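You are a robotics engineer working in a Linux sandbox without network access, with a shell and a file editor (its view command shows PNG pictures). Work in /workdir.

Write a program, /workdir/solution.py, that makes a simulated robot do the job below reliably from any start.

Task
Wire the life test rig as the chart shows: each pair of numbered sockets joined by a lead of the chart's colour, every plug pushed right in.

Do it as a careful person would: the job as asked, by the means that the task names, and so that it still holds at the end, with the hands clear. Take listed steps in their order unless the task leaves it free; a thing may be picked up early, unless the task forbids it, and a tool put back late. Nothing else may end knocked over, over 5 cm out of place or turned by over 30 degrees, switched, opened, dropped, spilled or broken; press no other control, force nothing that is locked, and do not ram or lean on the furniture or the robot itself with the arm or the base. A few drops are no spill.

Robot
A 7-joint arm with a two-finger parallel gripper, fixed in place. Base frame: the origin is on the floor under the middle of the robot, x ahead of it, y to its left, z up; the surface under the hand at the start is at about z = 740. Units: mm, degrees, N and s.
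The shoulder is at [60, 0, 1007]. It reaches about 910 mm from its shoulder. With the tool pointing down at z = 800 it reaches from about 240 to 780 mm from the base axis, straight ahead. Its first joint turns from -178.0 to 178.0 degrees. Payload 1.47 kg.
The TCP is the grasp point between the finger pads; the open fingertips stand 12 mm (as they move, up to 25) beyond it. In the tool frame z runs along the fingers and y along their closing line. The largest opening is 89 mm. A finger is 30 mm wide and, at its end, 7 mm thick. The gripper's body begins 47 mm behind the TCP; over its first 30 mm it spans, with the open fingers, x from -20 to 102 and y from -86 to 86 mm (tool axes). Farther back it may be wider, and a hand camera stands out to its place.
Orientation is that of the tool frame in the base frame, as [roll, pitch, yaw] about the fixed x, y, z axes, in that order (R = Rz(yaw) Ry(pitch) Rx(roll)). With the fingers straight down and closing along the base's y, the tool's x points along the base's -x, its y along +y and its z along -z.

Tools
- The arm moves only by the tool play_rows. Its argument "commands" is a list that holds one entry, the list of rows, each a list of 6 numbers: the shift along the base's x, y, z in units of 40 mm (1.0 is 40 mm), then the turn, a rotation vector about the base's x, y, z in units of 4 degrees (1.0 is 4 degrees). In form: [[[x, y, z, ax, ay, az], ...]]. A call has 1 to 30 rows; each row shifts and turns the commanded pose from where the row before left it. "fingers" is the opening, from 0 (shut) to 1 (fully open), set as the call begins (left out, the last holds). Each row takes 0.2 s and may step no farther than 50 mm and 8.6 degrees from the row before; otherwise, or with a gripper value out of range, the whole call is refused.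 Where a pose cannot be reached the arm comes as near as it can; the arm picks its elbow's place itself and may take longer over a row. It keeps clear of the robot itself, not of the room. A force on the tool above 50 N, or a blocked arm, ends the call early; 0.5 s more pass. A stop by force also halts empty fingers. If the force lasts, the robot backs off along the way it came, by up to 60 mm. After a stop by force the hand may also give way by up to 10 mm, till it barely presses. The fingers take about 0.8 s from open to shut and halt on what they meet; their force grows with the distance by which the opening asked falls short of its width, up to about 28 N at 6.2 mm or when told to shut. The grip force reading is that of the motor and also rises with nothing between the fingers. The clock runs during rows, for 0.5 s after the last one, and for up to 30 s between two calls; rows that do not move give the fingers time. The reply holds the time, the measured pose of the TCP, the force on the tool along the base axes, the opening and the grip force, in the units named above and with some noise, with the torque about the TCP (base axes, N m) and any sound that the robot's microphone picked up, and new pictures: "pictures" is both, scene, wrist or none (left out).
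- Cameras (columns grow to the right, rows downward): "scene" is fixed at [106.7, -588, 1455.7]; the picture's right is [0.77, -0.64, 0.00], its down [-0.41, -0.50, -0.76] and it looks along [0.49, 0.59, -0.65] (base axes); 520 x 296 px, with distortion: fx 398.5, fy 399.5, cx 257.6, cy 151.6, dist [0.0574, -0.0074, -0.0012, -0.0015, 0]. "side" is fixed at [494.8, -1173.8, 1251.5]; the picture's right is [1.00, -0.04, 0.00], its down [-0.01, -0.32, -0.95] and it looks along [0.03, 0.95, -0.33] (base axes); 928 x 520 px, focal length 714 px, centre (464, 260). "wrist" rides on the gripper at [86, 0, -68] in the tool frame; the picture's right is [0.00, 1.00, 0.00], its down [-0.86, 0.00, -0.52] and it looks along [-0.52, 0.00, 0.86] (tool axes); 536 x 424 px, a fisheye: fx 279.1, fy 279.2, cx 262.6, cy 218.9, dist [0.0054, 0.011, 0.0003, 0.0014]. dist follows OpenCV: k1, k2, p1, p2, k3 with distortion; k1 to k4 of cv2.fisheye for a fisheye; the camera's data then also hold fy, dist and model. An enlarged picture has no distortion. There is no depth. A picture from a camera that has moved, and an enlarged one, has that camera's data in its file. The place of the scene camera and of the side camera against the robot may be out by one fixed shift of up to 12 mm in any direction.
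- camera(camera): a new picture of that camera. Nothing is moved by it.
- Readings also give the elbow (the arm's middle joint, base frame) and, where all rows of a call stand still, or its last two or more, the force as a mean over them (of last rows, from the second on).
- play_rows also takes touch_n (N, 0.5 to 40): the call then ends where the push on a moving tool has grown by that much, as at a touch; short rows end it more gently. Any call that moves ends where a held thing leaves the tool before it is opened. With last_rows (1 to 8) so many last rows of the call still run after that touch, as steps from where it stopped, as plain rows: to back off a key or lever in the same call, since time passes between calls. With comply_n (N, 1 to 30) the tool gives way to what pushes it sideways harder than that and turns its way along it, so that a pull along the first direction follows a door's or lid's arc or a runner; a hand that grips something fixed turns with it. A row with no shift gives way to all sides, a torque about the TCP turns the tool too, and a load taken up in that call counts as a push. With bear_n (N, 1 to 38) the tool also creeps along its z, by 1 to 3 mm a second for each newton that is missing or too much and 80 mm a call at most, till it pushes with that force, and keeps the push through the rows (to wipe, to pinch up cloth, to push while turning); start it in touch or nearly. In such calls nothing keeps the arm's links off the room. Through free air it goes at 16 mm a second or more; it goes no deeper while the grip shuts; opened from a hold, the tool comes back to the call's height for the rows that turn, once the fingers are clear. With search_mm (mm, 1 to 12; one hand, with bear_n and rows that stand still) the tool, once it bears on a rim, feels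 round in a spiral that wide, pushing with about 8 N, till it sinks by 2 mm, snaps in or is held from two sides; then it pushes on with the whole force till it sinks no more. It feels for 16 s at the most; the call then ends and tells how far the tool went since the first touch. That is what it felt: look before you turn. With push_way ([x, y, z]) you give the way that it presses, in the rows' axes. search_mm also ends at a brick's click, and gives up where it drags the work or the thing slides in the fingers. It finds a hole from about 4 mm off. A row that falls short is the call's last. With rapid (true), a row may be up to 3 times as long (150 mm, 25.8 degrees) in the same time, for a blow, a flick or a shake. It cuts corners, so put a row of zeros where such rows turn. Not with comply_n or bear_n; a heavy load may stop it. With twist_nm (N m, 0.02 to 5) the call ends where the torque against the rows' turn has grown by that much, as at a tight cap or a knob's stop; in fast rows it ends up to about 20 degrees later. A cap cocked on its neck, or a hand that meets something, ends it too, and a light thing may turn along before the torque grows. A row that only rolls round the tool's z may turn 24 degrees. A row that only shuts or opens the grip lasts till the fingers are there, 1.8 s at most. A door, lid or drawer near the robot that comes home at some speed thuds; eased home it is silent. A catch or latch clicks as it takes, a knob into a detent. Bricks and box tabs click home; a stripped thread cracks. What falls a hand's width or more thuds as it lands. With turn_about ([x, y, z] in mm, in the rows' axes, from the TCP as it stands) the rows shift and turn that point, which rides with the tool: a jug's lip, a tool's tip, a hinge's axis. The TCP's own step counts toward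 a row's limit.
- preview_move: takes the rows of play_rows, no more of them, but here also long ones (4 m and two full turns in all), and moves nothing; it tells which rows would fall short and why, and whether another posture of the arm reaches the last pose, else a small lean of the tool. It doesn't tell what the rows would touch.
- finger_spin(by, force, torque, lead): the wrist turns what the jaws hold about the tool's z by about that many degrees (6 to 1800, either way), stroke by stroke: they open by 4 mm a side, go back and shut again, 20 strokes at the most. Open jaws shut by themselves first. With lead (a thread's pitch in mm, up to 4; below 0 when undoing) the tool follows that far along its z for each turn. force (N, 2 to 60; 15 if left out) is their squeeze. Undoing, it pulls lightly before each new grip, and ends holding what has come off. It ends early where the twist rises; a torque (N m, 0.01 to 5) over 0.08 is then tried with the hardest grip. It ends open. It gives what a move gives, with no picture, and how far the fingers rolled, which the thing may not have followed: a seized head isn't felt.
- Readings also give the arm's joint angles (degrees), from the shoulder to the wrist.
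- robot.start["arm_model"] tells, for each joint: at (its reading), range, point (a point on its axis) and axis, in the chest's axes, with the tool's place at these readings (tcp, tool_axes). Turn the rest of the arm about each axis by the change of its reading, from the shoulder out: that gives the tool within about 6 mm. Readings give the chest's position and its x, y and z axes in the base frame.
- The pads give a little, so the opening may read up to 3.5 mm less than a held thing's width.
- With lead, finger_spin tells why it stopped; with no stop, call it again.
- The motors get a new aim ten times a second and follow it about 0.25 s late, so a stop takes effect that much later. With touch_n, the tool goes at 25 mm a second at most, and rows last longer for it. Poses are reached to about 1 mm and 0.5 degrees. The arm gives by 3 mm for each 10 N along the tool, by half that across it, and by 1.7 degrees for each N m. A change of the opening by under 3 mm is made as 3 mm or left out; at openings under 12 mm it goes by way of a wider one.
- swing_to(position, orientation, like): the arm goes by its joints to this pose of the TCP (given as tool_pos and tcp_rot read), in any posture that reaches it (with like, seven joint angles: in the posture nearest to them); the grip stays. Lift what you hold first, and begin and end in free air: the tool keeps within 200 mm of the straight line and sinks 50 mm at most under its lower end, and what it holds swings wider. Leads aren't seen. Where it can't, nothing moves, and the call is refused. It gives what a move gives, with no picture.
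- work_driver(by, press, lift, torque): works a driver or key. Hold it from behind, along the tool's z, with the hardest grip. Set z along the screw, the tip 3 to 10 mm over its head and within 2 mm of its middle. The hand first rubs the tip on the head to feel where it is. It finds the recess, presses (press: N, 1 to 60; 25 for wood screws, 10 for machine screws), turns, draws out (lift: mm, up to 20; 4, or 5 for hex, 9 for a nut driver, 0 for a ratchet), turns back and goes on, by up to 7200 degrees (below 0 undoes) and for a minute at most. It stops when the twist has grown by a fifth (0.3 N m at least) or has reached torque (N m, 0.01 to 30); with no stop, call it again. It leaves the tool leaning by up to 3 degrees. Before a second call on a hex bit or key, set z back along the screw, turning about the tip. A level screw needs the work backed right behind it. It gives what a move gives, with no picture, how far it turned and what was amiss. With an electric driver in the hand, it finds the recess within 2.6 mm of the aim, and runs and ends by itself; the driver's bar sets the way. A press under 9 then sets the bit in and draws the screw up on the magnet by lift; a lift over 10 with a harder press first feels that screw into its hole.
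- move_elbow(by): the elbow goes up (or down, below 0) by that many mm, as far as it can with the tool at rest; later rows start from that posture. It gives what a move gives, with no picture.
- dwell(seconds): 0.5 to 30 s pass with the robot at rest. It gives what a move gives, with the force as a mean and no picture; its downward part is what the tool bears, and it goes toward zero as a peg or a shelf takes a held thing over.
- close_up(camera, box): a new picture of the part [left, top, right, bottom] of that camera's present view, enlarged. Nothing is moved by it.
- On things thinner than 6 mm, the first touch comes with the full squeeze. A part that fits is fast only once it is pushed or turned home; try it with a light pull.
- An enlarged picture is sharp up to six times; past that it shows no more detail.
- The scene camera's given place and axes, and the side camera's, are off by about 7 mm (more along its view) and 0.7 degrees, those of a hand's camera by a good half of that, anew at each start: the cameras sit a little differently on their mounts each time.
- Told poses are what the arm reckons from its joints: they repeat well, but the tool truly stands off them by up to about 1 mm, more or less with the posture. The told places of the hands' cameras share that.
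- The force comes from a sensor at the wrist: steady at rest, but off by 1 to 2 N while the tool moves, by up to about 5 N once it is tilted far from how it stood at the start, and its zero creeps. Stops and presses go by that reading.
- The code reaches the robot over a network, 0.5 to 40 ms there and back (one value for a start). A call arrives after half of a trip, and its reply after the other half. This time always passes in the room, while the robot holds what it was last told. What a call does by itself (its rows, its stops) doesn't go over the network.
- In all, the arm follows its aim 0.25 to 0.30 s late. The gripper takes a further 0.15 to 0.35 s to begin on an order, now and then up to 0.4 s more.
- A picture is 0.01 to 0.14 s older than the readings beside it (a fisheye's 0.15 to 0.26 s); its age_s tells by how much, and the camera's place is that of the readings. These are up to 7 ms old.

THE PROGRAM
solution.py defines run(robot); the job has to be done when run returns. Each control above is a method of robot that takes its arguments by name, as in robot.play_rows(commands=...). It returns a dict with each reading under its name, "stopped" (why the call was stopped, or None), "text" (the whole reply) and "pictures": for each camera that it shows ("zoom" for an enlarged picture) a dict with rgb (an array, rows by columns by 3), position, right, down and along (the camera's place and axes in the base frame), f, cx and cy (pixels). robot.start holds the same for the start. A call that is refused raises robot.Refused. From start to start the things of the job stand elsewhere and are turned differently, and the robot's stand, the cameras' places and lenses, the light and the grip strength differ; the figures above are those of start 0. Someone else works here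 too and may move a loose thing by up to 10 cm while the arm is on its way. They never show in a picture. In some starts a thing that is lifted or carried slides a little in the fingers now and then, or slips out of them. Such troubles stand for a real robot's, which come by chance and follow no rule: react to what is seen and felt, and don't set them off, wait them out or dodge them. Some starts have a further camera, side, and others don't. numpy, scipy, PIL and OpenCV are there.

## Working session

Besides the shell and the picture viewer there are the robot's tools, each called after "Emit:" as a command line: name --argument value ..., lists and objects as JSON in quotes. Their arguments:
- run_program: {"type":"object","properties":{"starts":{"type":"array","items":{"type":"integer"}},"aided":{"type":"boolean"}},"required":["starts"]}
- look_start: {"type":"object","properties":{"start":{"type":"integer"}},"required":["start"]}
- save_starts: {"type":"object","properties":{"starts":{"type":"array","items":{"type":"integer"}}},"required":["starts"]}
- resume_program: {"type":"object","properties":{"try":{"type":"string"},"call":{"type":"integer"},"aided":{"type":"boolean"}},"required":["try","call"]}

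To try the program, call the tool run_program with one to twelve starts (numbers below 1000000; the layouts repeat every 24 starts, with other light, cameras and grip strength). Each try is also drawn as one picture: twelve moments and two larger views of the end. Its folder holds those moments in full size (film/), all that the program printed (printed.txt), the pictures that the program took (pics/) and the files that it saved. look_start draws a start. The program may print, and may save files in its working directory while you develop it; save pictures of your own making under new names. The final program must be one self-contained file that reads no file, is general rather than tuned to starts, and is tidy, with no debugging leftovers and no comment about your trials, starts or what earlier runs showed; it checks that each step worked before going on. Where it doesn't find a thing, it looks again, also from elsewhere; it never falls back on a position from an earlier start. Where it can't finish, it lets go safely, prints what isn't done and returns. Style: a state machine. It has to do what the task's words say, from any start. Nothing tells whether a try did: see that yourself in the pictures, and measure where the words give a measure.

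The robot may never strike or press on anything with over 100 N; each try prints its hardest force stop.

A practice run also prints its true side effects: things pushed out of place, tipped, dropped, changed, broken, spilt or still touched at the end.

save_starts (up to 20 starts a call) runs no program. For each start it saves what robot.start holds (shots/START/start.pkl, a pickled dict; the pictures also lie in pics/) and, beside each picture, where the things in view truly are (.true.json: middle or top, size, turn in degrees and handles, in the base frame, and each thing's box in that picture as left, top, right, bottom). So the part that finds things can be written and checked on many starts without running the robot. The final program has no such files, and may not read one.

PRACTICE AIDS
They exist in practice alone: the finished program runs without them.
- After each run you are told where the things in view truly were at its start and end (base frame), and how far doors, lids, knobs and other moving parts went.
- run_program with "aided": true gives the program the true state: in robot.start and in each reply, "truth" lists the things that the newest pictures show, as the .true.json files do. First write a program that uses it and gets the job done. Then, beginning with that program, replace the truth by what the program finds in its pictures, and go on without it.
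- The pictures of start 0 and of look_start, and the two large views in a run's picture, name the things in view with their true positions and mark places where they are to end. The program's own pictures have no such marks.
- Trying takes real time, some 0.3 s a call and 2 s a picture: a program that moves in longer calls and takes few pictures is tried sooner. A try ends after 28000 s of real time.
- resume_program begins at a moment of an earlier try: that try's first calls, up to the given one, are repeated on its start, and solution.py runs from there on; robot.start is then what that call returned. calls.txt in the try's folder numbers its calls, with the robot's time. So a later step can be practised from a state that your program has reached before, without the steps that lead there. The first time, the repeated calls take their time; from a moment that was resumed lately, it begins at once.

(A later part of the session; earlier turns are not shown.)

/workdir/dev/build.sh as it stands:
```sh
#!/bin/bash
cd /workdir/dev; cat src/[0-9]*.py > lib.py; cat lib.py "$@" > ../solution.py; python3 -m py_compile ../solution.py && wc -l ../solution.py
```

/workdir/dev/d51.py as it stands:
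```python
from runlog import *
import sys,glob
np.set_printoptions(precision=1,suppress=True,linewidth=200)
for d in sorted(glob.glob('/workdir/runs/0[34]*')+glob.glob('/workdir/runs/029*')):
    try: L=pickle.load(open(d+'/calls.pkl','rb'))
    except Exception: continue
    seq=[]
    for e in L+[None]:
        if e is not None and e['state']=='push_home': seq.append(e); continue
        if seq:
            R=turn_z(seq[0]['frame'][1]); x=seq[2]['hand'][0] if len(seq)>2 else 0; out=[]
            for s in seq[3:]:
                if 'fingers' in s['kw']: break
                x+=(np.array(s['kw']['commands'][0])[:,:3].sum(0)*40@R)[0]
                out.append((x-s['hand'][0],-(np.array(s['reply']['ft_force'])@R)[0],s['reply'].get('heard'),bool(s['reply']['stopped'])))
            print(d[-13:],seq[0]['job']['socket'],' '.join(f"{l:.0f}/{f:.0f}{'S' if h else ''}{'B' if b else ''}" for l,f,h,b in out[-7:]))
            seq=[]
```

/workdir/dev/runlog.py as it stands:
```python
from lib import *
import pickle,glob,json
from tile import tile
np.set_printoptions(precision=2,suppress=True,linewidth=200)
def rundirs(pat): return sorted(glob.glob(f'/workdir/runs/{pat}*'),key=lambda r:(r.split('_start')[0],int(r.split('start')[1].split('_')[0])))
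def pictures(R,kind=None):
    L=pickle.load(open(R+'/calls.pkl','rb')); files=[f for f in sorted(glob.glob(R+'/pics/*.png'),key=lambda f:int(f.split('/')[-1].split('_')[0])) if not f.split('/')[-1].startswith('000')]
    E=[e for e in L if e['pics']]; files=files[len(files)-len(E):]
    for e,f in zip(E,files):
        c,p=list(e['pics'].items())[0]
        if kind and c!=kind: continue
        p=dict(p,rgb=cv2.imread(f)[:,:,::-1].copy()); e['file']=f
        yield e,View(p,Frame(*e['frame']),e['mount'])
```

```bash
cd /workdir/dev && cp -r src src_v9; for d in /workdir/runs/042_*; do echo ${d##*_} $(grep "survey gaps" $d/trace.txt | tail -1 | sed 's/.*gaps//; s/[0-9]*://g'); grep -h '^!!' $d/trace.txt | grep -v "All leads"; done; sed -i "s#glob.glob('/workdir/runs/0\[34\]\*')+glob.glob('/workdir/runs/029\*')#glob.glob('/workdir/runs/042*')#" d51.py; python d51.py; ./build.sh
```

```text
start8000 0.0 1.0 0.5 0.0 0.5 0.5 0.5 0.5 0.5 0.5 1.0 1.0 0.5 0.5 1.0 0.5
start8001 -0.5 0.0 0.0 -0.5 -0.5 -0.5 0.0 0.0 0.0 0.0 0.0 0.0 -0.5 0.0 0.0 0.0
start8002 -0.5 -0.5 0.0 0.0 0.0 0.0 0.5 0.5 0.0 -0.5 0.0 0.0 -0.5 0.0 0.0 0.0
start8003 -0.5 0.0 0.0 -0.5 0.0 0.0 0.0 0.5 0.0 0.0 0.0 0.5 0.0 0.5 0.5 0.5
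start8004 -1.0 0.0 0.0 -0.5 -0.5 0.0 0.0 0.5 0.0 -0.5 0.0 0.0 0.0 0.0 0.5 0.5
start8005 0.0 0.0 0.0 -0.5 -0.5 0.0 0.0 0.0 0.0 0.0 0.0 0.0 0.0 0.0 0.0 0.0
start8006 0.0 0.0 0.5 0.0 0.5 0.5 0.5 0.5 0.0 0.0 0.0 0.5 0.5 0.5 0.5 0.5
start8007 0.0 0.5 0.5 -0.5 0.0 0.0 0.5 0.5 0.5 0.0 0.5 0.5 0.0 0.0 0.5 0.0
start8008 -0.5 0.0 0.0 -0.5 -0.5 -0.5 0.0 0.5 0.0 -0.5 0.0 0.5 0.0 0.0 0.5 0.5
start8009 -0.5 -0.5 -0.5 -0.5 0.0 -0.5 0.0 0.0 0.0 0.0 0.0 0.0 0.0 0.0 0.5 0.0
start8010 -0.5 0.5 0.5 -0.5 0.0 0.0 0.5 0.5 0.0 0.0 0.5 0.5 0.0 0.5 0.5 0.5
start8011 -0.5 0.0 0.0 -0.5 -1.0 -0.5 -0.5 0.0 -0.5 -0.5 0.0 0.0 -0.5 -0.5 0.0 -0.5
042_start8000 13 0/10 3/14 5/17 8/21 10/24 13/28 15/32
042_start8000 10 4/15 7/18 9/20 11/16S 9/23 12/27 14/31
042_start8003 16 6/17 9/19 11/24 13/26 16/31 19/35 21/37
042_start8003 14 4/15 7/17 9/22 12/20S 11/25 13/28 16/33
042_start8003 1 1/8 3/12 5/16 8/19 10/22 13/26 15/29
042_start8005 11 0/11 2/14 5/17 7/20 10/19S 9/23 11/29
042_start8007 8 4/16 6/19 9/23 10/20S 9/25 11/28 14/33
042_start8007 7 4/15 6/21 9/23 11/27 14/30 16/34 18/39
042_start8008 11 3/13 5/17 8/22 10/25 13/28 15/32 17/35
042_start8010 11 5/14 7/20 9/21 11/18S 10/22 12/27 14/30
042_start8010 4 3/14 6/17 8/22 10/24 13/28 15/33 18/36
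1301 ../solution.py
```

View /workdir/runs/042_start8007/film.png

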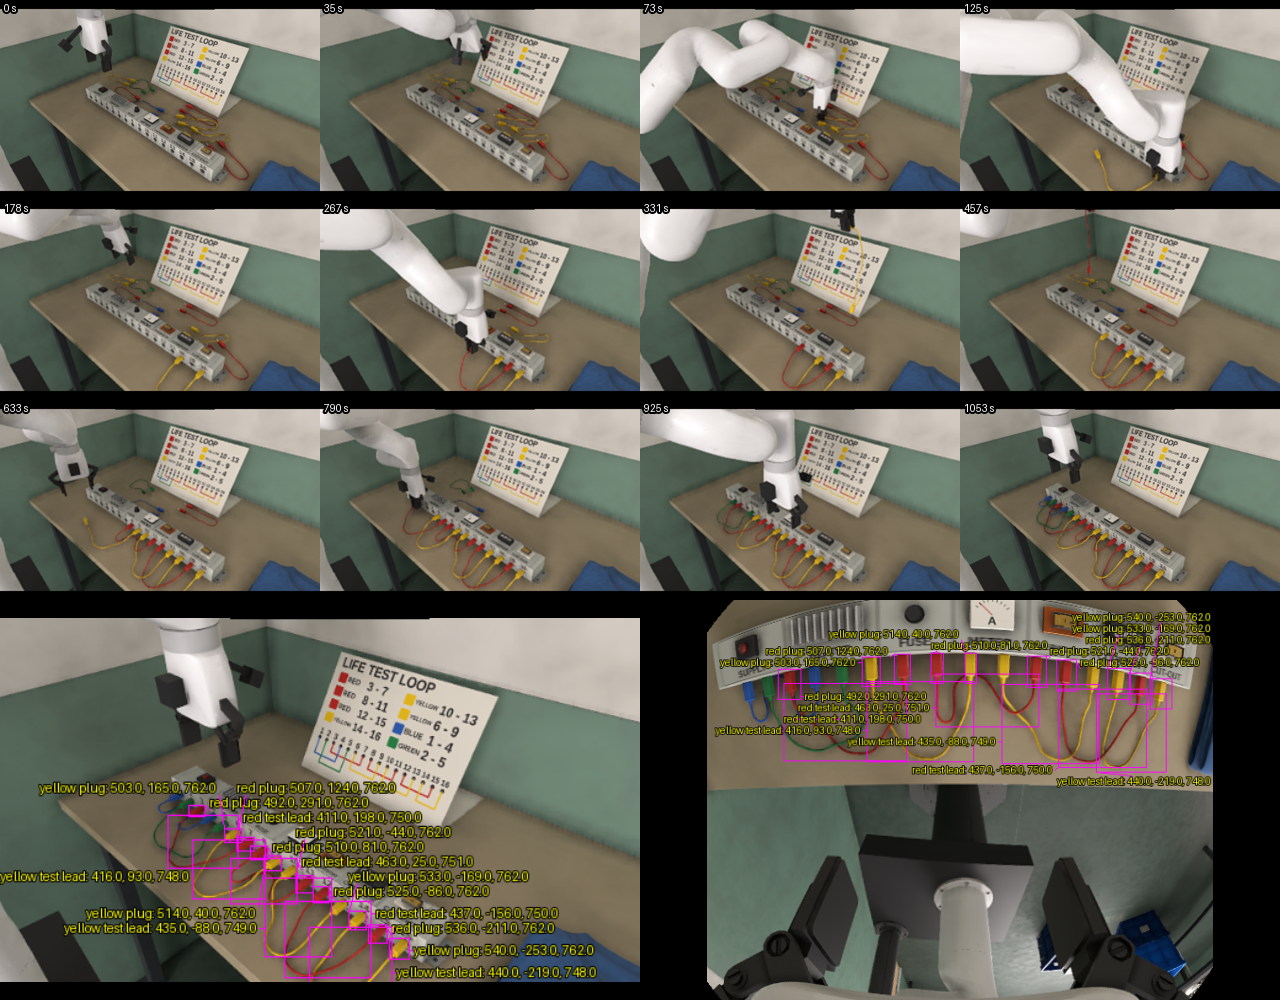

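Emit:
run_program --starts '[8012,8013,8014,8015,8016,8017,8018,8019,8020,8021,8022,8023]'

```text
start 8012: the program ran to its end; ended at 1011 s after 534 calls; force stops 0; side effects: none; picture: runs/043_start8012/film.png
truly, at the start (base frame, mm): red test lead middle [558.0, 502.0, 743.0]; red plug middle [598.0, 408.0, 746.0], turned -142.0 degrees; red plug middle [634.0, 436.0, 746.0], turned -142.0 degrees; red test lead middle [710.0, -37.0, 743.0]; red plug middle [688.0, 63.0, 746.0], turned -1.0 degrees; red plug middle [734.0, 62.0, 746.0], turned -1.0 degrees; red test lead middle [658.0, -200.0, 743.0]; red plug middle [618.0, -106.0, 746.0], turned 10.0 degrees; red plug middle [664.0, -98.0, 746.0], turned 10.0 degrees; yellow test lead middle [706.0, 495.0, 743.0]; yellow plug middle [678.0, 396.0, 746.0], turned 177.0 degrees; yellow plug middle [724.0, 394.0, 746.0], turned 177.0 degrees; yellow test lead middle [623.0, -54.0, 743.0]; yellow plug middle [594.0, 39.0, 746.0], turned -7.0 degrees; yellow plug middle [639.0, 33.0, 746.0], turned -7.0 degrees; yellow test lead middle [780.0, -217.0, 743.0]
truly, at the end (base frame, mm): red test lead middle [386.0, 279.0, 750.0]; red plug middle [459.0, 354.0, 762.0], turned -89.0 degrees; red plug middle [463.0, 186.0, 762.0], turned -89.0 degrees; red test lead middle [372.0, 78.0, 749.0]; red plug middle [464.0, 144.0, 762.0], turned -89.0 degrees; red plug middle [467.0, 18.0, 762.0], turned -89.0 degrees; red test lead middle [376.0, -90.0, 750.0]; red plug middle [468.0, -24.0, 762.0], turned -89.0 degrees; red plug middle [471.0, -150.0, 762.0], turned -89.0 degrees; yellow test lead middle [370.0, 160.0, 749.0]; yellow plug middle [465.0, 102.0, 762.0], turned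 -89.0 degrees; yellow plug middle [462.0, 228.0, 762.0], turned -89.0 degrees; yellow test lead middle [380.0, -18.0, 749.0]; yellow plug middle [466.0, 60.0, 762.0], turned -89.0 degrees; yellow plug middle [469.0, -66.0, 762.0], turned -89.0 degrees; yellow test lead middle [375.0, -150.0, 748.0]
All leads are wired as the chart shows.

start 8013: the program ran to its end; ended at 1036 s after 551 calls; force stops 0; side effects: none; picture: runs/043_start8013/film.png
truly, at the start (base frame, mm): red test lead middle [605.0, 522.0, 743.0]; red plug middle [564.0, 428.0, 746.0], turned 169.0 degrees; red plug middle [609.0, 420.0, 746.0], turned 169.0 degrees; red test lead middle [700.0, -59.0, 743.0]; red plug middle [692.0, 43.0, 746.0], turned -9.0 degrees; red plug middle [737.0, 36.0, 746.0], turned -9.0 degrees; red test lead middle [589.0, -210.0, 743.0]; red plug middle [597.0, -109.0, 746.0], turned -17.0 degrees; red plug middle [641.0, -123.0, 746.0], turned -17.0 degrees; yellow test lead middle [692.0, 476.0, 743.0]; yellow plug middle [712.0, 375.0, 746.0], turned -156.0 degrees; yellow plug middle [754.0, 394.0, 746.0], turned -156.0 degrees; yellow test lead middle [575.0, -18.0, 743.0]; yellow plug middle [580.0, 85.0, 746.0], turned -18.0 degrees; yellow plug middle [624.0, 70.0, 746.0], turned -18.0 degrees; yellow test lead middle [719.0, -267.0, 743.0]
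truly, at the end (base frame, mm): red test lead middle [377.0, 271.0, 751.0]; red plug middle [446.0, 348.0, 762.0], turned -88.0 degrees; red plug middle [452.0, 180.0, 762.0], turned -88.0 degrees; red test lead middle [362.0, 71.0, 750.0]; red plug middle [454.0, 139.0, 762.0], turned -88.0 degrees; red plug middle [459.0, 13.0, 762.0], turned -88.0 degrees; red test lead middle [369.0, -97.0, 750.0]; red plug middle [460.0, -29.0, 762.0], turned -88.0 degrees; red plug middle [465.0, -155.0, 762.0], turned -88.0 degrees; yellow test lead middle [359.0, 152.0, 749.0]; yellow plug middle [456.0, 97.0, 762.0], turned -88.0 degrees; yellow plug middle [451.0, 222.0, 762.0], turned -87.0 degrees; yellow test lead middle [366.0, -15.0, 749.0]; yellow plug middle [457.0, 55.0, 762.0], turned -88.0 degrees; yellow plug middle [462.0, -71.0, 762.0], turned -88.0 degrees; yellow test lead middle [369.0, -157.0, 749.0]
All leads are wired as the chart shows.

start 8014: the program ran to its end; ended at 1097 s after 570 calls; force stops 0; side effects: none; picture: runs/043_start8014/film.png
truly, at the start (base frame, mm): red test lead middle [583.0, 463.0, 743.0]; red plug middle [554.0, 365.0, 746.0], turned 177.0 degrees; red plug middle [600.0, 362.0, 746.0], turned 177.0 degrees; red test lead middle [735.0, -139.0, 743.0]; red plug middle [686.0, -55.0, 746.0], turned 19.0 degrees; red plug middle [730.0, -40.0, 746.0], turned 19.0 degrees; red test lead middle [594.0, -310.0, 743.0]; red plug middle [598.0, -208.0, 746.0], turned -16.0 degrees; red plug middle [643.0, -221.0, 746.0], turned -16.0 degrees; yellow test lead middle [665.0, 432.0, 743.0]; yellow plug middle [664.0, 329.0, 746.0], turned -167.0 degrees; yellow plug middle [709.0, 339.0, 746.0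], turned -167.0 degrees; yellow test lead middle [608.0, -124.0, 743.0]; yellow plug middle [584.0, -25.0, 746.0], turned 0.0 degrees; yellow plug middle [630.0, -24.0, 746.0], turned 0.0 degrees; yellow test lead middle [818.0, -271.0, 743.0]
truly, at the end (base frame, mm): red test lead middle [409.0, 13.0, 752.0]; red plug middle [459.0, 73.0, 762.0], turned -86.0 degrees; red plug middle [468.0, -53.0, 762.0], turned -86.0 degrees; red test lead middle [362.0, 190.0, 748.0]; red plug middle [442.0, 282.0, 762.0], turned -85.0 degrees; red plug middle [455.0, 115.0, 762.0], turned -85.0 degrees; red test lead middle [384.0, -166.0, 750.0]; red plug middle [472.0, -95.0, 762.0], turned -85.0 degrees; red plug middle [482.0, -220.0, 762.0], turned -85.0 degrees; yellow test lead middle [386.0, -228.0, 748.0]; yellow plug middle [486.0, -262.0, 762.0], turned -85.0 degrees; yellow plug middle [479.0, -178.0, 762.0], turned -86.0 degrees; yellow test lead middle [378.0, -83.0, 749.0]; yellow plug middle [465.0, -11.0, 762.0], turned -85.0 degrees; yellow plug middle [475.0, -136.0, 762.0], turned -86.0 degrees; yellow test lead middle [401.0, 104.0, 748.0]
All leads are wired as the chart shows.

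start 8015: the program ran to its end; ended at 1096 s after 571 calls; force stops 0; side effects: none; picture: runs/043_start8015/film.png
truly, at the start (base frame, mm): red test lead middle [667.0, -183.0, 743.0]; red plug middle [601.0, -261.0, 746.0], turned 155.0 degrees; red plug middle [643.0, -281.0, 746.0], turned 155.0 degrees; red test lead middle [313.0, -614.0, 743.0]; red plug middle [381.0, -534.0, 746.0], turned -60.0 degrees; red plug middle [404.0, -574.0, 746.0], turned -60.0 degrees; red test lead middle [157.0, -654.0, 743.0]; red plug middle [244.0, -597.0, 746.0], turned -75.0 degrees; red plug middle [255.0, -641.0, 746.0], turned -75.0 degrees; yellow test lead middle [752.0, -259.0, 743.0]; yellow plug middle [664.0, -311.0, 746.0], turned 134.0 degrees; yellow plug middle [696.0, -344.0, 746.0], turned 134.0 degrees; yellow test lead middle [372.0, -551.0, 743.0]; yellow plug middle [417.0, -465.0, 746.0], turned -32.0 degrees; yellow plug middle [456.0, -489.0, 746.0], turned -32.0 degrees; yellow test lead middle [289.0, -773.0, 743.0]
truly, at the end (base frame, mm): red test lead middle [281.0, -290.0, 750.0]; red plug middle [367.0, -312.0, 762.0], turned -136.0 degrees; red plug middle [276.0, -399.0, 762.0], turned -136.0 degrees; red test lead middle [395.0, -163.0, 750.0]; red plug middle [519.0, -167.0, 762.0], turned -136.0 degrees; red plug middle [398.0, -283.0, 762.0], turned -136.0 degrees; red test lead middle [133.0, -408.0, 749.0]; red plug middle [246.0, -428.0, 762.0], turned -136.0 degrees; red plug middle [155.0, -516.0, 762.0], turned -136.0 degrees; yellow test lead middle [88.0, -446.0, 749.0]; yellow plug middle [125.0, -545.0, 762.0], turned -136.0 degrees; yellow plug middle [186.0, -487.0, 762.0], turned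 -136.0 degrees; yellow test lead middle [321.0, -227.0, 749.0]; yellow plug middle [428.0, -254.0, 762.0], turned -136.0 degrees; yellow plug middle [337.0, -341.0, 762.0], turned -136.0 degrees; yellow test lead middle [232.0, -372.0, 751.0]
All leads are wired as the chart shows.

start 8016: the program ran to its end; ended at 1048 s after 543 calls; force stops 0; side effects: none; picture: runs/043_start8016/film.png
truly, at the start (base frame, mm): red test lead middle [555.0, 446.0, 743.0]; red plug middle [536.0, 346.0, 746.0], turned -178.0 degrees; red plug middle [582.0, 348.0, 746.0], turned -178.0 degrees; red test lead middle [736.0, -84.0, 743.0]; red plug middle [686.0, 6.0, 746.0], turned 16.0 degrees; red plug middle [730.0, 18.0, 746.0], turned 16.0 degrees; red test lead middle [688.0, -314.0, 743.0]; red plug middle [632.0, -229.0, 746.0], turned 20.0 degrees; red plug middle [676.0, -213.0, 746.0], turned 20.0 degrees; yellow test lead middle [630.0, 428.0, 743.0]; yellow plug middle [661.0, 330.0, 746.0], turned -150.0 degrees; yellow plug middle [700.0, 353.0, 746.0], turned -150.0 degrees; yellow test lead middle [592.0, -147.0, 743.0]; yellow plug middle [601.0, -44.0, 746.0], turned -26.0 degrees; yellow plug middle [643.0, -64.0, 746.0], turned -26.0 degrees; yellow test lead middle [768.0, -307.0, 743.0]
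truly, at the end (base frame, mm): red test lead middle [367.0, 178.0, 750.0]; red plug middle [433.0, 259.0, 762.0], turned -84.0 degrees; red plug middle [451.0, 92.0, 762.0], turned -84.0 degrees; red test lead middle [369.0, -24.0, 750.0]; red plug middle [456.0, 50.0, 762.0], turned -84.0 degrees; red plug middle [470.0, -75.0, 762.0], turned -84.0 degrees; red test lead middle [388.0, -191.0, 750.0]; red plug middle [474.0, -117.0, 762.0], turned -84.0 degrees; red plug middle [488.0, -242.0, 762.0], turned -84.0 degrees; yellow test lead middle [379.0, -108.0, 749.0]; yellow plug middle [479.0, -159.0, 762.0], turned -84.0 degrees; yellow plug middle [465.0, -33.0, 762.0], turned -84.0 degrees; yellow test lead middle [394.0, -260.0, 748.0]; yellow plug middle [484.0, -200.0, 762.0], turned -84.0 degrees; yellow plug middle [493.0, -284.0, 762.0], turned -84.0 degrees; yellow test lead middle [360.0, 60.0, 749.0]
All leads are wired as the chart shows.

start 8017: the program ran to its end; ended at 1076 s after 564 calls; force stops 0; side effects: none; picture: runs/043_start8017/film.png
truly, at the start (base frame, mm): red test lead middle [577.0, 461.0, 743.0]; red plug middle [566.0, 359.0, 746.0], turned -173.0 degrees; red plug middle [612.0, 365.0, 746.0], turned -173.0 degrees; red test lead middle [658.0, -119.0, 743.0]; red plug middle [621.0, -23.0, 746.0], turned 8.0 degrees; red plug middle [667.0, -17.0, 746.0], turned 8.0 degrees; red test lead middle [608.0, -314.0, 743.0]; red plug middle [588.0, -216.0, 746.0], turned -5.0 degrees; red plug middle [634.0, -221.0, 746.0], turned -5.0 degrees; yellow test lead middle [704.0, 421.0, 743.0]; yellow plug middle [653.0, 332.0, 746.0], turned 163.0 degrees; yellow plug middle [697.0, 319.0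, 746.0], turned 163.0 degrees; yellow test lead middle [587.0, -53.0, 747.0]; yellow plug middle [579.0, 48.0, 746.0], turned -11.0 degrees; yellow plug middle [625.0, 39.0, 747.0], turned -11.0 degrees; yellow test lead middle [697.0, -259.0, 743.0]
truly, at the end (base frame, mm): red test lead middle [377.0, 243.0, 750.0]; red plug middle [450.0, 317.0, 762.0], turned -91.0 degrees; red plug middle [449.0, 149.0, 762.0], turned -90.0 degrees; red test lead middle [354.0, 43.0, 749.0]; red plug middle [449.0, 107.0, 762.0], turned -90.0 degrees; red plug middle [448.0, -19.0, 762.0], turned -90.0 degrees; red test lead middle [355.0, -128.0, 750.0]; red plug middle [448.0, -61.0, 762.0], turned -90.0 degrees; red plug middle [446.0, -187.0, 762.0], turned -91.0 degrees; yellow test lead middle [350.0, -187.0, 749.0]; yellow plug middle [446.0, -229.0, 762.0], turned -90.0 degrees; yellow plug middle [447.0, -145.0, 762.0], turned -90.0 degrees; yellow test lead middle [355.0, -42.0, 751.0]; yellow plug middle [448.0, 23.0, 762.0], turned -90.0 degrees; yellow plug middle [447.0, -103.0, 762.0], turned -90.0 degrees; yellow test lead middle [355.0, 127.0, 749.0]
All leads are wired as the chart shows.

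start 8018: the program ran to its end; ended at 1059 s after 539 calls; force stops 0; side effects: none; picture: runs/043_start8018/film.png
truly, at the start (base frame, mm): red test lead middle [579.0, 447.0, 743.0]; red plug middle [538.0, 354.0, 746.0], turned 169.0 degrees; red plug middle [583.0, 345.0, 746.0], turned 169.0 degrees; red test lead middle [759.0, -122.0, 743.0]; red plug middle [693.0, -50.0, 746.0], turned 38.0 degrees; red plug middle [729.0, -22.0, 746.0], turned 38.0 degrees; red test lead middle [602.0, -282.0, 743.0]; red plug middle [599.0, -180.0, 746.0], turned -11.0 degrees; red plug middle [644.0, -189.0, 746.0], turned -12.0 degrees; yellow test lead middle [682.0, 470.0, 743.0]; yellow plug middle [625.0, 386.0, 746.0], turned 159.0 degrees; yellow plug middle [667.0, 369.0, 746.0], turned 159.0 degrees; yellow test lead middle [599.0, -113.0, 743.0]; yellow plug middle [595.0, -11.0, 746.0], turned -11.0 degrees; yellow plug middle [641.0, -19.0, 746.0], turned -11.0 degrees; yellow test lead middle [707.0, -310.0, 743.0]
truly, at the end (base frame, mm): red test lead middle [355.0, 190.0, 751.0]; red plug middle [419.0, 272.0, 762.0], turned -83.0 degrees; red plug middle [439.0, 105.0, 762.0], turned -83.0 degrees; red test lead middle [357.0, -5.0, 750.0]; red plug middle [444.0, 63.0, 762.0], turned -83.0 degrees; red plug middle [459.0, -62.0, 762.0], turned -83.0 degrees; red test lead middle [378.0, -178.0, 750.0]; red plug middle [464.0, -104.0, 762.0], turned -83.0 degrees; red plug middle [479.0, -229.0, 762.0], turned -83.0 degrees; yellow test lead middle [349.0, 70.0, 749.0]; yellow plug middle [449.0, 22.0, 762.0], turned -83.0 degrees; yellow plug middle [434.0, 147.0, 762.0], turned -83.0 degrees; yellow test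 lead middle [368.0, -95.0, 749.0]; yellow plug middle [454.0, -20.0, 762.0], turned -83.0 degrees; yellow plug middle [469.0, -145.0, 762.0], turned -83.0 degrees; yellow test lead middle [383.0, -239.0, 749.0]
All leads are wired as the chart shows.

start 8019: the program ran to its end; ended at 1006 s after 541 calls; force stops 0; side effects: none; picture: runs/043_start8019/film.png
truly, at the start (base frame, mm): red test lead middle [567.0, 423.0, 744.0]; red plug middle [580.0, 321.0, 746.0], turned -160.0 degrees; red plug middle [623.0, 338.0, 747.0], turned -160.0 degrees; red test lead middle [705.0, -141.0, 743.0]; red plug middle [687.0, -41.0, 746.0], turned -3.0 degrees; red plug middle [733.0, -43.0, 746.0], turned -3.0 degrees; red test lead middle [648.0, -309.0, 743.0]; red plug middle [607.0, -216.0, 746.0], turned 11.0 degrees; red plug middle [652.0, -207.0, 746.0], turned 11.0 degrees; yellow test lead middle [607.0, 354.0, 743.0]; yellow plug middle [611.0, 251.0, 746.0], turned -165.0 degrees; yellow plug middle [655.0, 264.0, 746.0], turned -165.0 degrees; yellow test lead middle [579.0, -144.0, 743.0]; yellow plug middle [587.0, -40.0, 746.0], turned -25.0 degrees; yellow plug middle [629.0, -60.0, 746.0], turned -25.0 degrees; yellow test lead middle [699.0, -370.0, 744.0]
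truly, at the end (base frame, mm): red test lead middle [375.0, 162.0, 748.0]; red plug middle [448.0, 246.0, 762.0], turned -87.0 degrees; red plug middle [456.0, 78.0, 762.0], turned -87.0 degrees; red test lead middle [375.0, -200.0, 750.0]; red plug middle [466.0, -132.0, 762.0], turned -87.0 degrees; red plug middle [473.0, -258.0, 762.0], turned -87.0 degrees; red test lead middle [368.0, -32.0, 750.0]; red plug middle [458.0, 36.0, 762.0], turned -87.0 degrees; red plug middle [464.0, -90.0, 762.0], turned -87.0 degrees; yellow test lead middle [363.0, 52.0, 751.0]; yellow plug middle [460.0, -6.0, 762.0], turned -87.0 degrees; yellow plug middle [454.0, 120.0, 762.0], turned -87.0 degrees; yellow test lead middle [378.0, -270.0, 748.0]; yellow plug middle [471.0, -216.0, 762.0], turned -87.0 degrees; yellow plug middle [475.0, -300.0, 762.0], turned -87.0 degrees; yellow test lead middle [371.0, -117.0, 749.0]
All leads are wired as the chart shows.

start 8020: the program ran to its end; ended at 1051 s after 531 calls; force stops 0; side effects: none; picture: runs/043_start8020/film.png
truly, at the start (base frame, mm): red test lead middle [600.0, 362.0, 743.0]; red plug middle [603.0, 260.0, 746.0], turned -165.0 degrees; red plug middle [647.0, 271.0, 746.0], turned -165.0 degrees; red test lead middle [731.0, -181.0, 743.0]; red plug middle [679.0, -93.0, 746.0], turned 18.0 degrees; red plug middle [722.0, -79.0, 746.0], turned 18.0 degrees; red test lead middle [647.0, -328.0, 743.0]; red plug middle [580.0, -252.0, 746.0], turned 28.0 degrees; red plug middle [620.0, -230.0, 746.0], turned 28.0 degrees; yellow test lead middle [703.0, 404.0, 743.0]; yellow plug middle [701.0, 302.0, 746.0], turned -168.0 degrees; yellow plug middle [746.0, 312.0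, 746.0], turned -168.0 degrees; yellow test lead middle [605.0, -158.0, 743.0]; yellow plug middle [593.0, -57.0, 746.0], turned -6.0 degrees; yellow plug middle [638.0, -62.0, 746.0], turned -6.0 degrees; yellow test lead middle [691.0, -344.0, 744.0]
truly, at the end (base frame, mm): red test lead middle [380.0, 168.0, 752.0]; red plug middle [456.0, 242.0, 762.0], turned -90.0 degrees; red plug middle [456.0, 74.0, 762.0], turned -90.0 degrees; red test lead middle [361.0, -31.0, 749.0]; red plug middle [456.0, 32.0, 762.0], turned -90.0 degrees; red plug middle [455.0, -94.0, 762.0], turned -90.0 degrees; red test lead middle [361.0, -199.0, 749.0]; red plug middle [455.0, -136.0, 762.0], turned -90.0 degrees; red plug middle [455.0, -262.0, 762.0], turned -90.0 degrees; yellow test lead middle [362.0, 50.0, 749.0]; yellow plug middle [456.0, -10.0, 762.0], turned -90.0 degrees; yellow plug middle [456.0, 116.0, 762.0], turned -90.0 degrees; yellow test lead middle [361.0, -116.0, 749.0]; yellow plug middle [456.0, -52.0, 762.0], turned -90.0 degrees; yellow plug middle [455.0, -178.0, 762.0], turned -90.0 degrees; yellow test lead middle [358.0, -260.0, 748.0]
All leads are wired as the chart shows.

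start 8021: the program ran to its end; ended at 1051 s after 545 calls; force stops 0; side effects: none; picture: runs/043_start8021/film.png
truly, at the start (base frame, mm): red test lead middle [633.0, 429.0, 743.0]; red plug middle [570.0, 350.0, 746.0], turned 154.0 degrees; red plug middle [611.0, 330.0, 746.0], turned 154.0 degrees; red test lead middle [721.0, -131.0, 743.0]; red plug middle [681.0, -45.0, 746.0], turned 22.0 degrees; red plug middle [723.0, -28.0, 746.0], turned 22.0 degrees; red test lead middle [652.0, -353.0, 743.0]; red plug middle [615.0, -258.0, 746.0], turned 8.0 degrees; red plug middle [661.0, -251.0, 746.0], turned 8.0 degrees; yellow test lead middle [704.0, 405.0, 743.0]; yellow plug middle [662.0, 312.0, 746.0], turned 169.0 degrees; yellow plug middle [707.0, 303.0, 746.0], turned 169.0 degrees; yellow test lead middle [588.0, -155.0, 743.0]; yellow plug middle [580.0, -54.0, 746.0], turned -8.0 degrees; yellow plug middle [625.0, -60.0, 746.0], turned -8.0 degrees; yellow test lead middle [796.0, -272.0, 743.0]
truly, at the end (base frame, mm): red test lead middle [397.0, -11.0, 752.0]; red plug middle [449.0, 48.0, 762.0], turned -87.0 degrees; red plug middle [456.0, -78.0, 762.0], turned -87.0 degrees; red test lead middle [386.0, 179.0, 754.0]; red plug middle [447.0, 90.0, 762.0], turned -87.0 degrees; red plug middle [437.0, 257.0, 762.0], turned -87.0 degrees; red test lead middle [369.0, -189.0, 749.0]; red plug middle [459.0, -120.0, 762.0], turned -87.0 degrees; red plug middle [466.0, -246.0, 762.0], turned -87.0 degrees; yellow test lead middle [364.0, -107.0, 749.0]; yellow plug middle [461.0, -162.0, 762.0], turned -87.0 degrees; yellow plug middle [454.0, -36.0, 762.0], turned -87.0 degrees; yellow test lead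 middle [370.0, -251.0, 749.0]; yellow plug middle [464.0, -204.0, 762.0], turned -87.0 degrees; yellow plug middle [469.0, -288.0, 762.0], turned -87.0 degrees; yellow test lead middle [388.0, 79.0, 748.0]
All leads are wired as the chart shows.

start 8022: the program ran to its end; ended at 1084 s after 549 calls; force stops 0; side effects: none; picture: runs/043_start8022/film.png
truly, at the start (base frame, mm): red test lead middle [595.0, 416.0, 743.0]; red plug middle [572.0, 317.0, 746.0], turned -180.0 degrees; red plug middle [618.0, 317.0, 746.0], turned -180.0 degrees; red test lead middle [700.0, -136.0, 743.0]; red plug middle [671.0, -40.0, 746.0], turned 5.0 degrees; red plug middle [717.0, -37.0, 746.0], turned 5.0 degrees; red test lead middle [558.0, -240.0, 743.0]; red plug middle [563.0, -139.0, 746.0], turned -16.0 degrees; red plug middle [607.0, -151.0, 746.0], turned -16.0 degrees; yellow test lead middle [664.0, 432.0, 743.0]; yellow plug middle [678.0, 330.0, 746.0], turned -159.0 degrees; yellow plug middle [721.0, 347.0, 746.0], turned -159.0 degrees; yellow test lead middle [587.0, -77.0, 743.0]; yellow plug middle [583.0, 25.0, 746.0], turned -11.0 degrees; yellow plug middle [629.0, 16.0, 746.0], turned -11.0 degrees; yellow test lead middle [708.0, -302.0, 743.0]
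truly, at the end (base frame, mm): red test lead middle [388.0, 62.0, 751.0]; red plug middle [446.0, 114.0, 762.0], turned -90.0 degrees; red plug middle [445.0, -12.0, 762.0], turned -90.0 degrees; red test lead middle [359.0, 239.0, 749.0]; red plug middle [449.0, 324.0, 762.0], turned -90.0 degrees; red plug middle [447.0, 156.0, 762.0], turned -91.0 degrees; red test lead middle [350.0, -117.0, 750.0]; red plug middle [445.0, -54.0, 762.0], turned -91.0 degrees; red plug middle [443.0, -180.0, 762.0], turned -91.0 degrees; yellow test lead middle [347.0, -179.0, 749.0]; yellow plug middle [443.0, -222.0, 762.0], turned -91.0 degrees; yellow plug middle [444.0, -138.0, 762.0], turned -91.0 degrees; yellow test lead middle [351.0, -34.0, 749.0]; yellow plug middle [446.0, 30.0, 762.0], turned -91.0 degrees; yellow plug middle [444.0, -96.0, 762.0], turned -91.0 degrees; yellow test lead middle [353.0, 137.0, 748.0]
All leads are wired as the chart shows.

start 8023: the program ran to its end; ended at 1075 s after 573 calls; force stops 0; side effects: none; picture: runs/043_start8023/film.png
truly, at the start (base frame, mm): red test lead middle [607.0, 364.0, 743.0]; red plug middle [586.0, 267.0, 746.0], turned 174.0 degrees; red plug middle [631.0, 262.0, 746.0], turned 175.0 degrees; red test lead middle [601.0, -190.0, 743.0]; red plug middle [564.0, -92.0, 746.0], turned -1.0 degrees; red plug middle [610.0, -93.0, 746.0], turned -1.0 degrees; red test lead middle [578.0, -350.0, 743.0]; red plug middle [588.0, -249.0, 746.0], turned -19.0 degrees; red plug middle [632.0, -264.0, 746.0], turned -19.0 degrees; yellow test lead middle [551.0, 445.0, 743.0]; yellow plug middle [560.0, 343.0, 746.0], turned -161.0 degrees; yellow plug middle [604.0, 358.0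, 747.0], turned -161.0 degrees; yellow test lead middle [610.0, -113.0, 743.0]; yellow plug middle [589.0, -13.0, 746.0], turned -1.0 degrees; yellow plug middle [635.0, -14.0, 746.0], turned -1.0 degrees; yellow test lead middle [747.0, -316.0, 743.0]
truly, at the end (base frame, mm): red test lead middle [363.0, 163.0, 751.0]; red plug middle [441.0, 246.0, 762.0], turned -89.0 degrees; red plug middle [444.0, 78.0, 762.0], turned -89.0 degrees; red test lead middle [354.0, -202.0, 750.0]; red plug middle [447.0, -132.0, 762.0], turned -89.0 degrees; red plug middle [449.0, -258.0, 762.0], turned -89.0 degrees; red test lead middle [351.0, -30.0, 750.0]; red plug middle [444.0, 36.0, 762.0], turned -89.0 degrees; red plug middle [446.0, -90.0, 762.0], turned -89.0 degrees; yellow test lead middle [350.0, 53.0, 749.0]; yellow plug middle [445.0, -6.0, 762.0], turned -89.0 degrees; yellow plug middle [443.0, 120.0, 762.0], turned -89.0 degrees; yellow test lead middle [353.0, -113.0, 749.0]; yellow plug middle [446.0, -48.0, 762.0], turned -89.0 degrees; yellow plug middle [448.0, -174.0, 762.0], turned -89.0 degrees; yellow test lead middle [352.0, -258.0, 749.0]
All leads are wired as the chart shows.
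```

```bash
cd /workdir/dev && cat > d52.py <<'E'
import glob,cv2,numpy as np
rows=[]
for d in sorted(glob.glob('/workdir/runs/043_*')):
    fs=sorted(glob.glob(d+'/pics/*wrist.png'),key=lambda f:int(f.split('/')[-1].split('_')[0]))[-2:]
    im=np.hstack([cv2.imread(f)[15:185,20:516] for f in fs])
    im=cv2.resize(im,None,fx=1.5,fy=1.5,interpolation=cv2.INTER_CUBIC)
    cv2.putText(im,d[-4:],(4,245),0,0.7,(255,255,255),2); rows.append(im)
cv2.imwrite('end_a.png',np.vstack(rows[:6])); cv2.imwrite('end_b.png',np.vstack(rows[6:]))
E
python d52.py; cmp /workdir/solution.py /workdir/runs/043_start8012/solution.py && echo same; grep -nE "open\(|pickle|imwrite|truth|start [0-9]" /workdir/solution.py; awk 'length>120' /workdir/solution.py | wc -l; cat /workdir/runs/043_*/printed.txt | sort | uniq -c | cut -c1-120 | grep -v truly
```

```text
same
0
     12 All leads are wired as the chart shows.
```

View /workdir/dev/end_a.png

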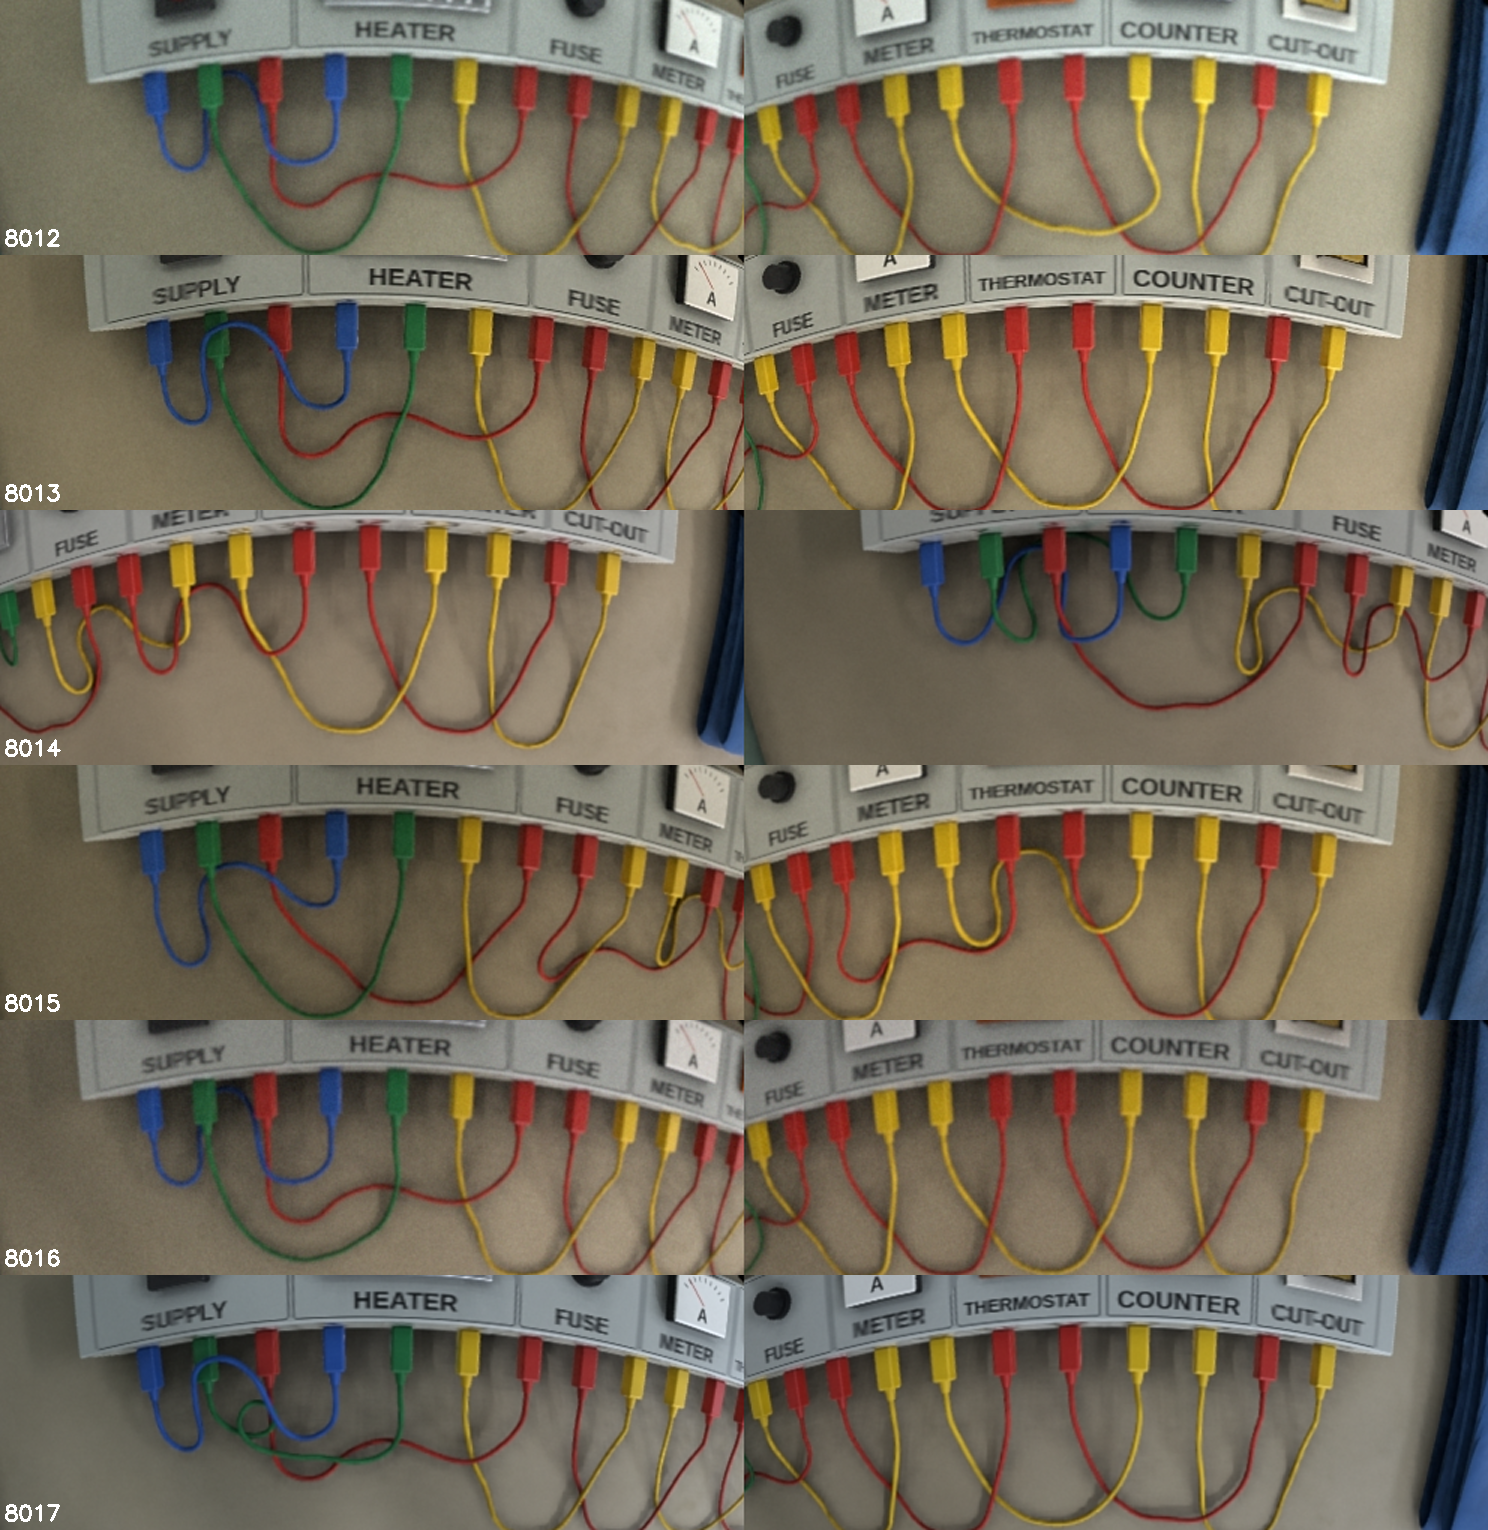

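View /workdir/dev/end_b.png

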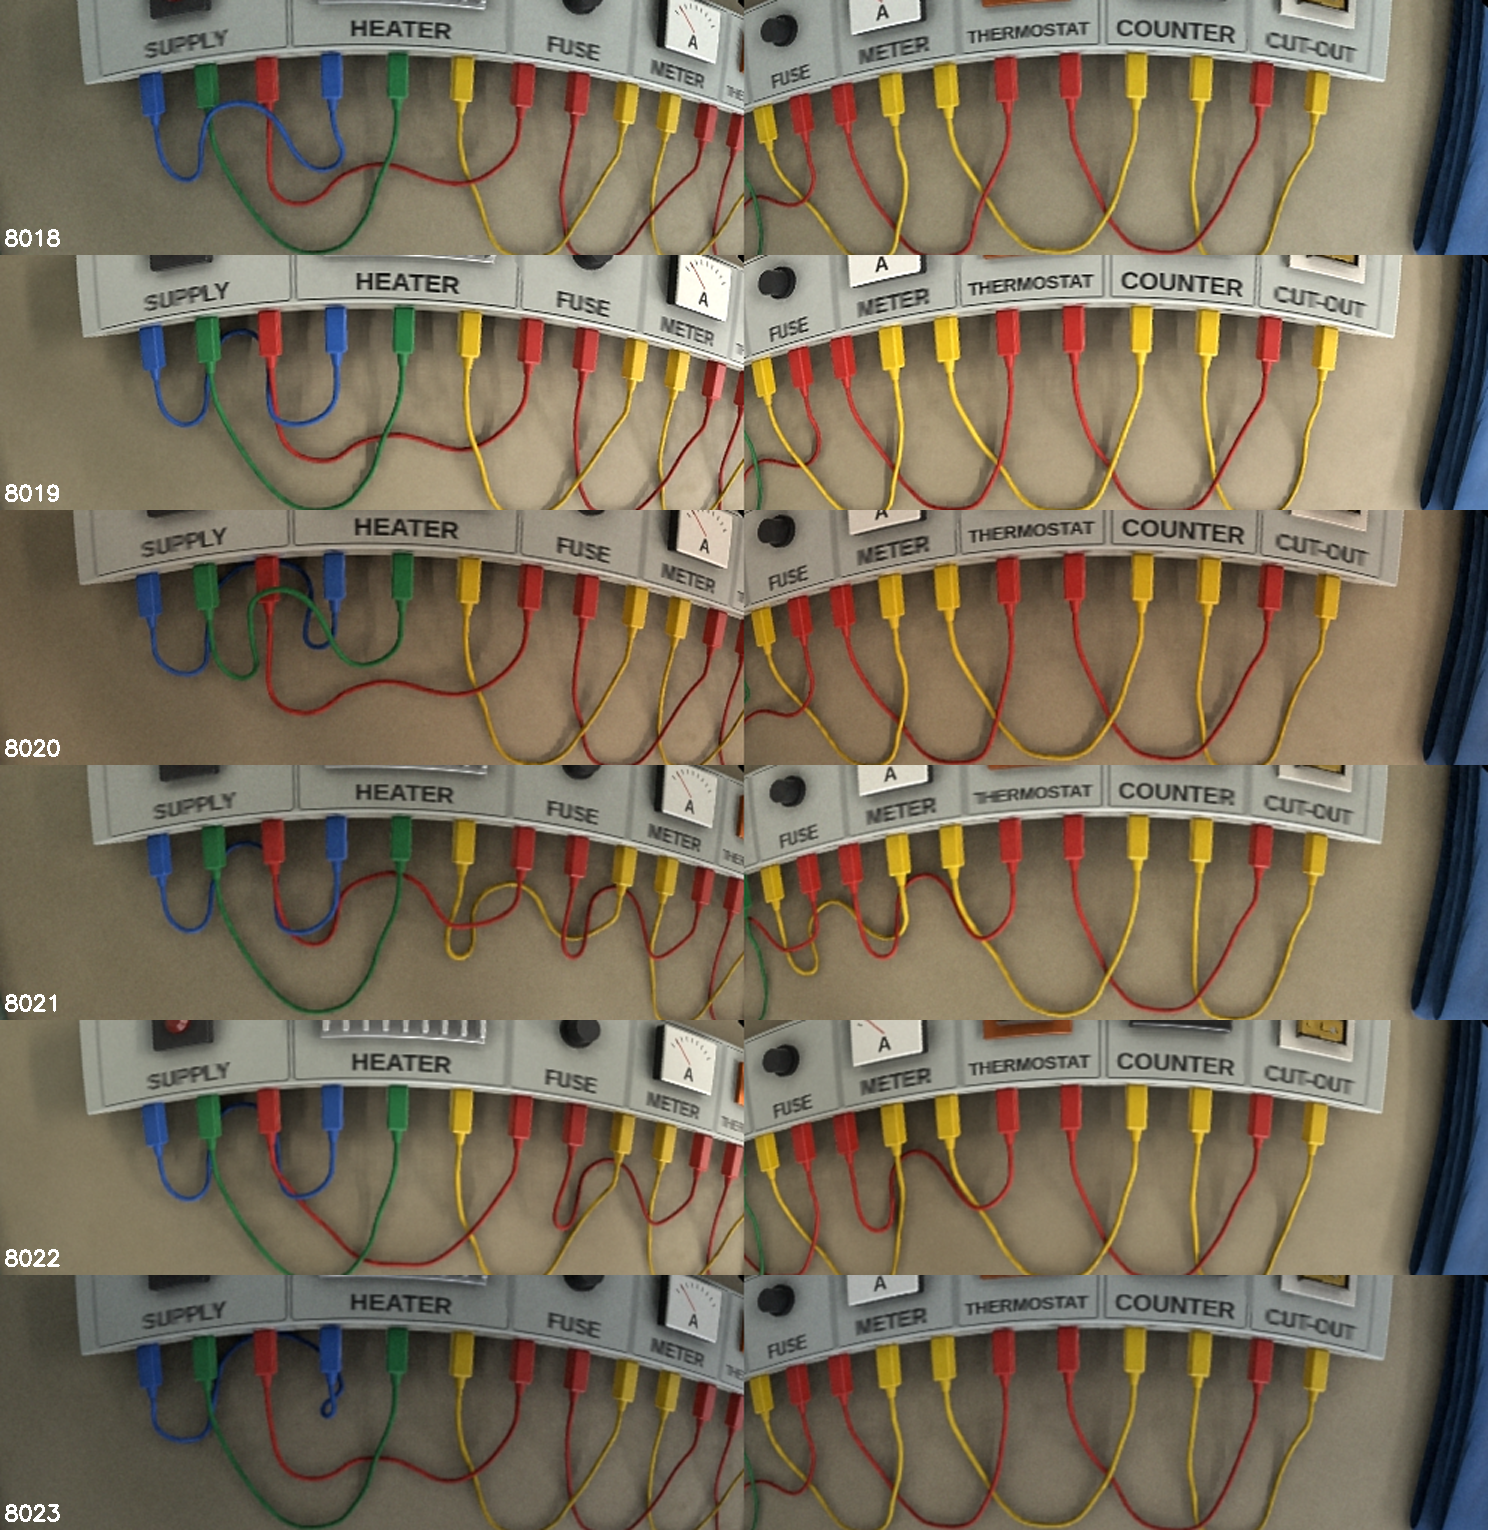

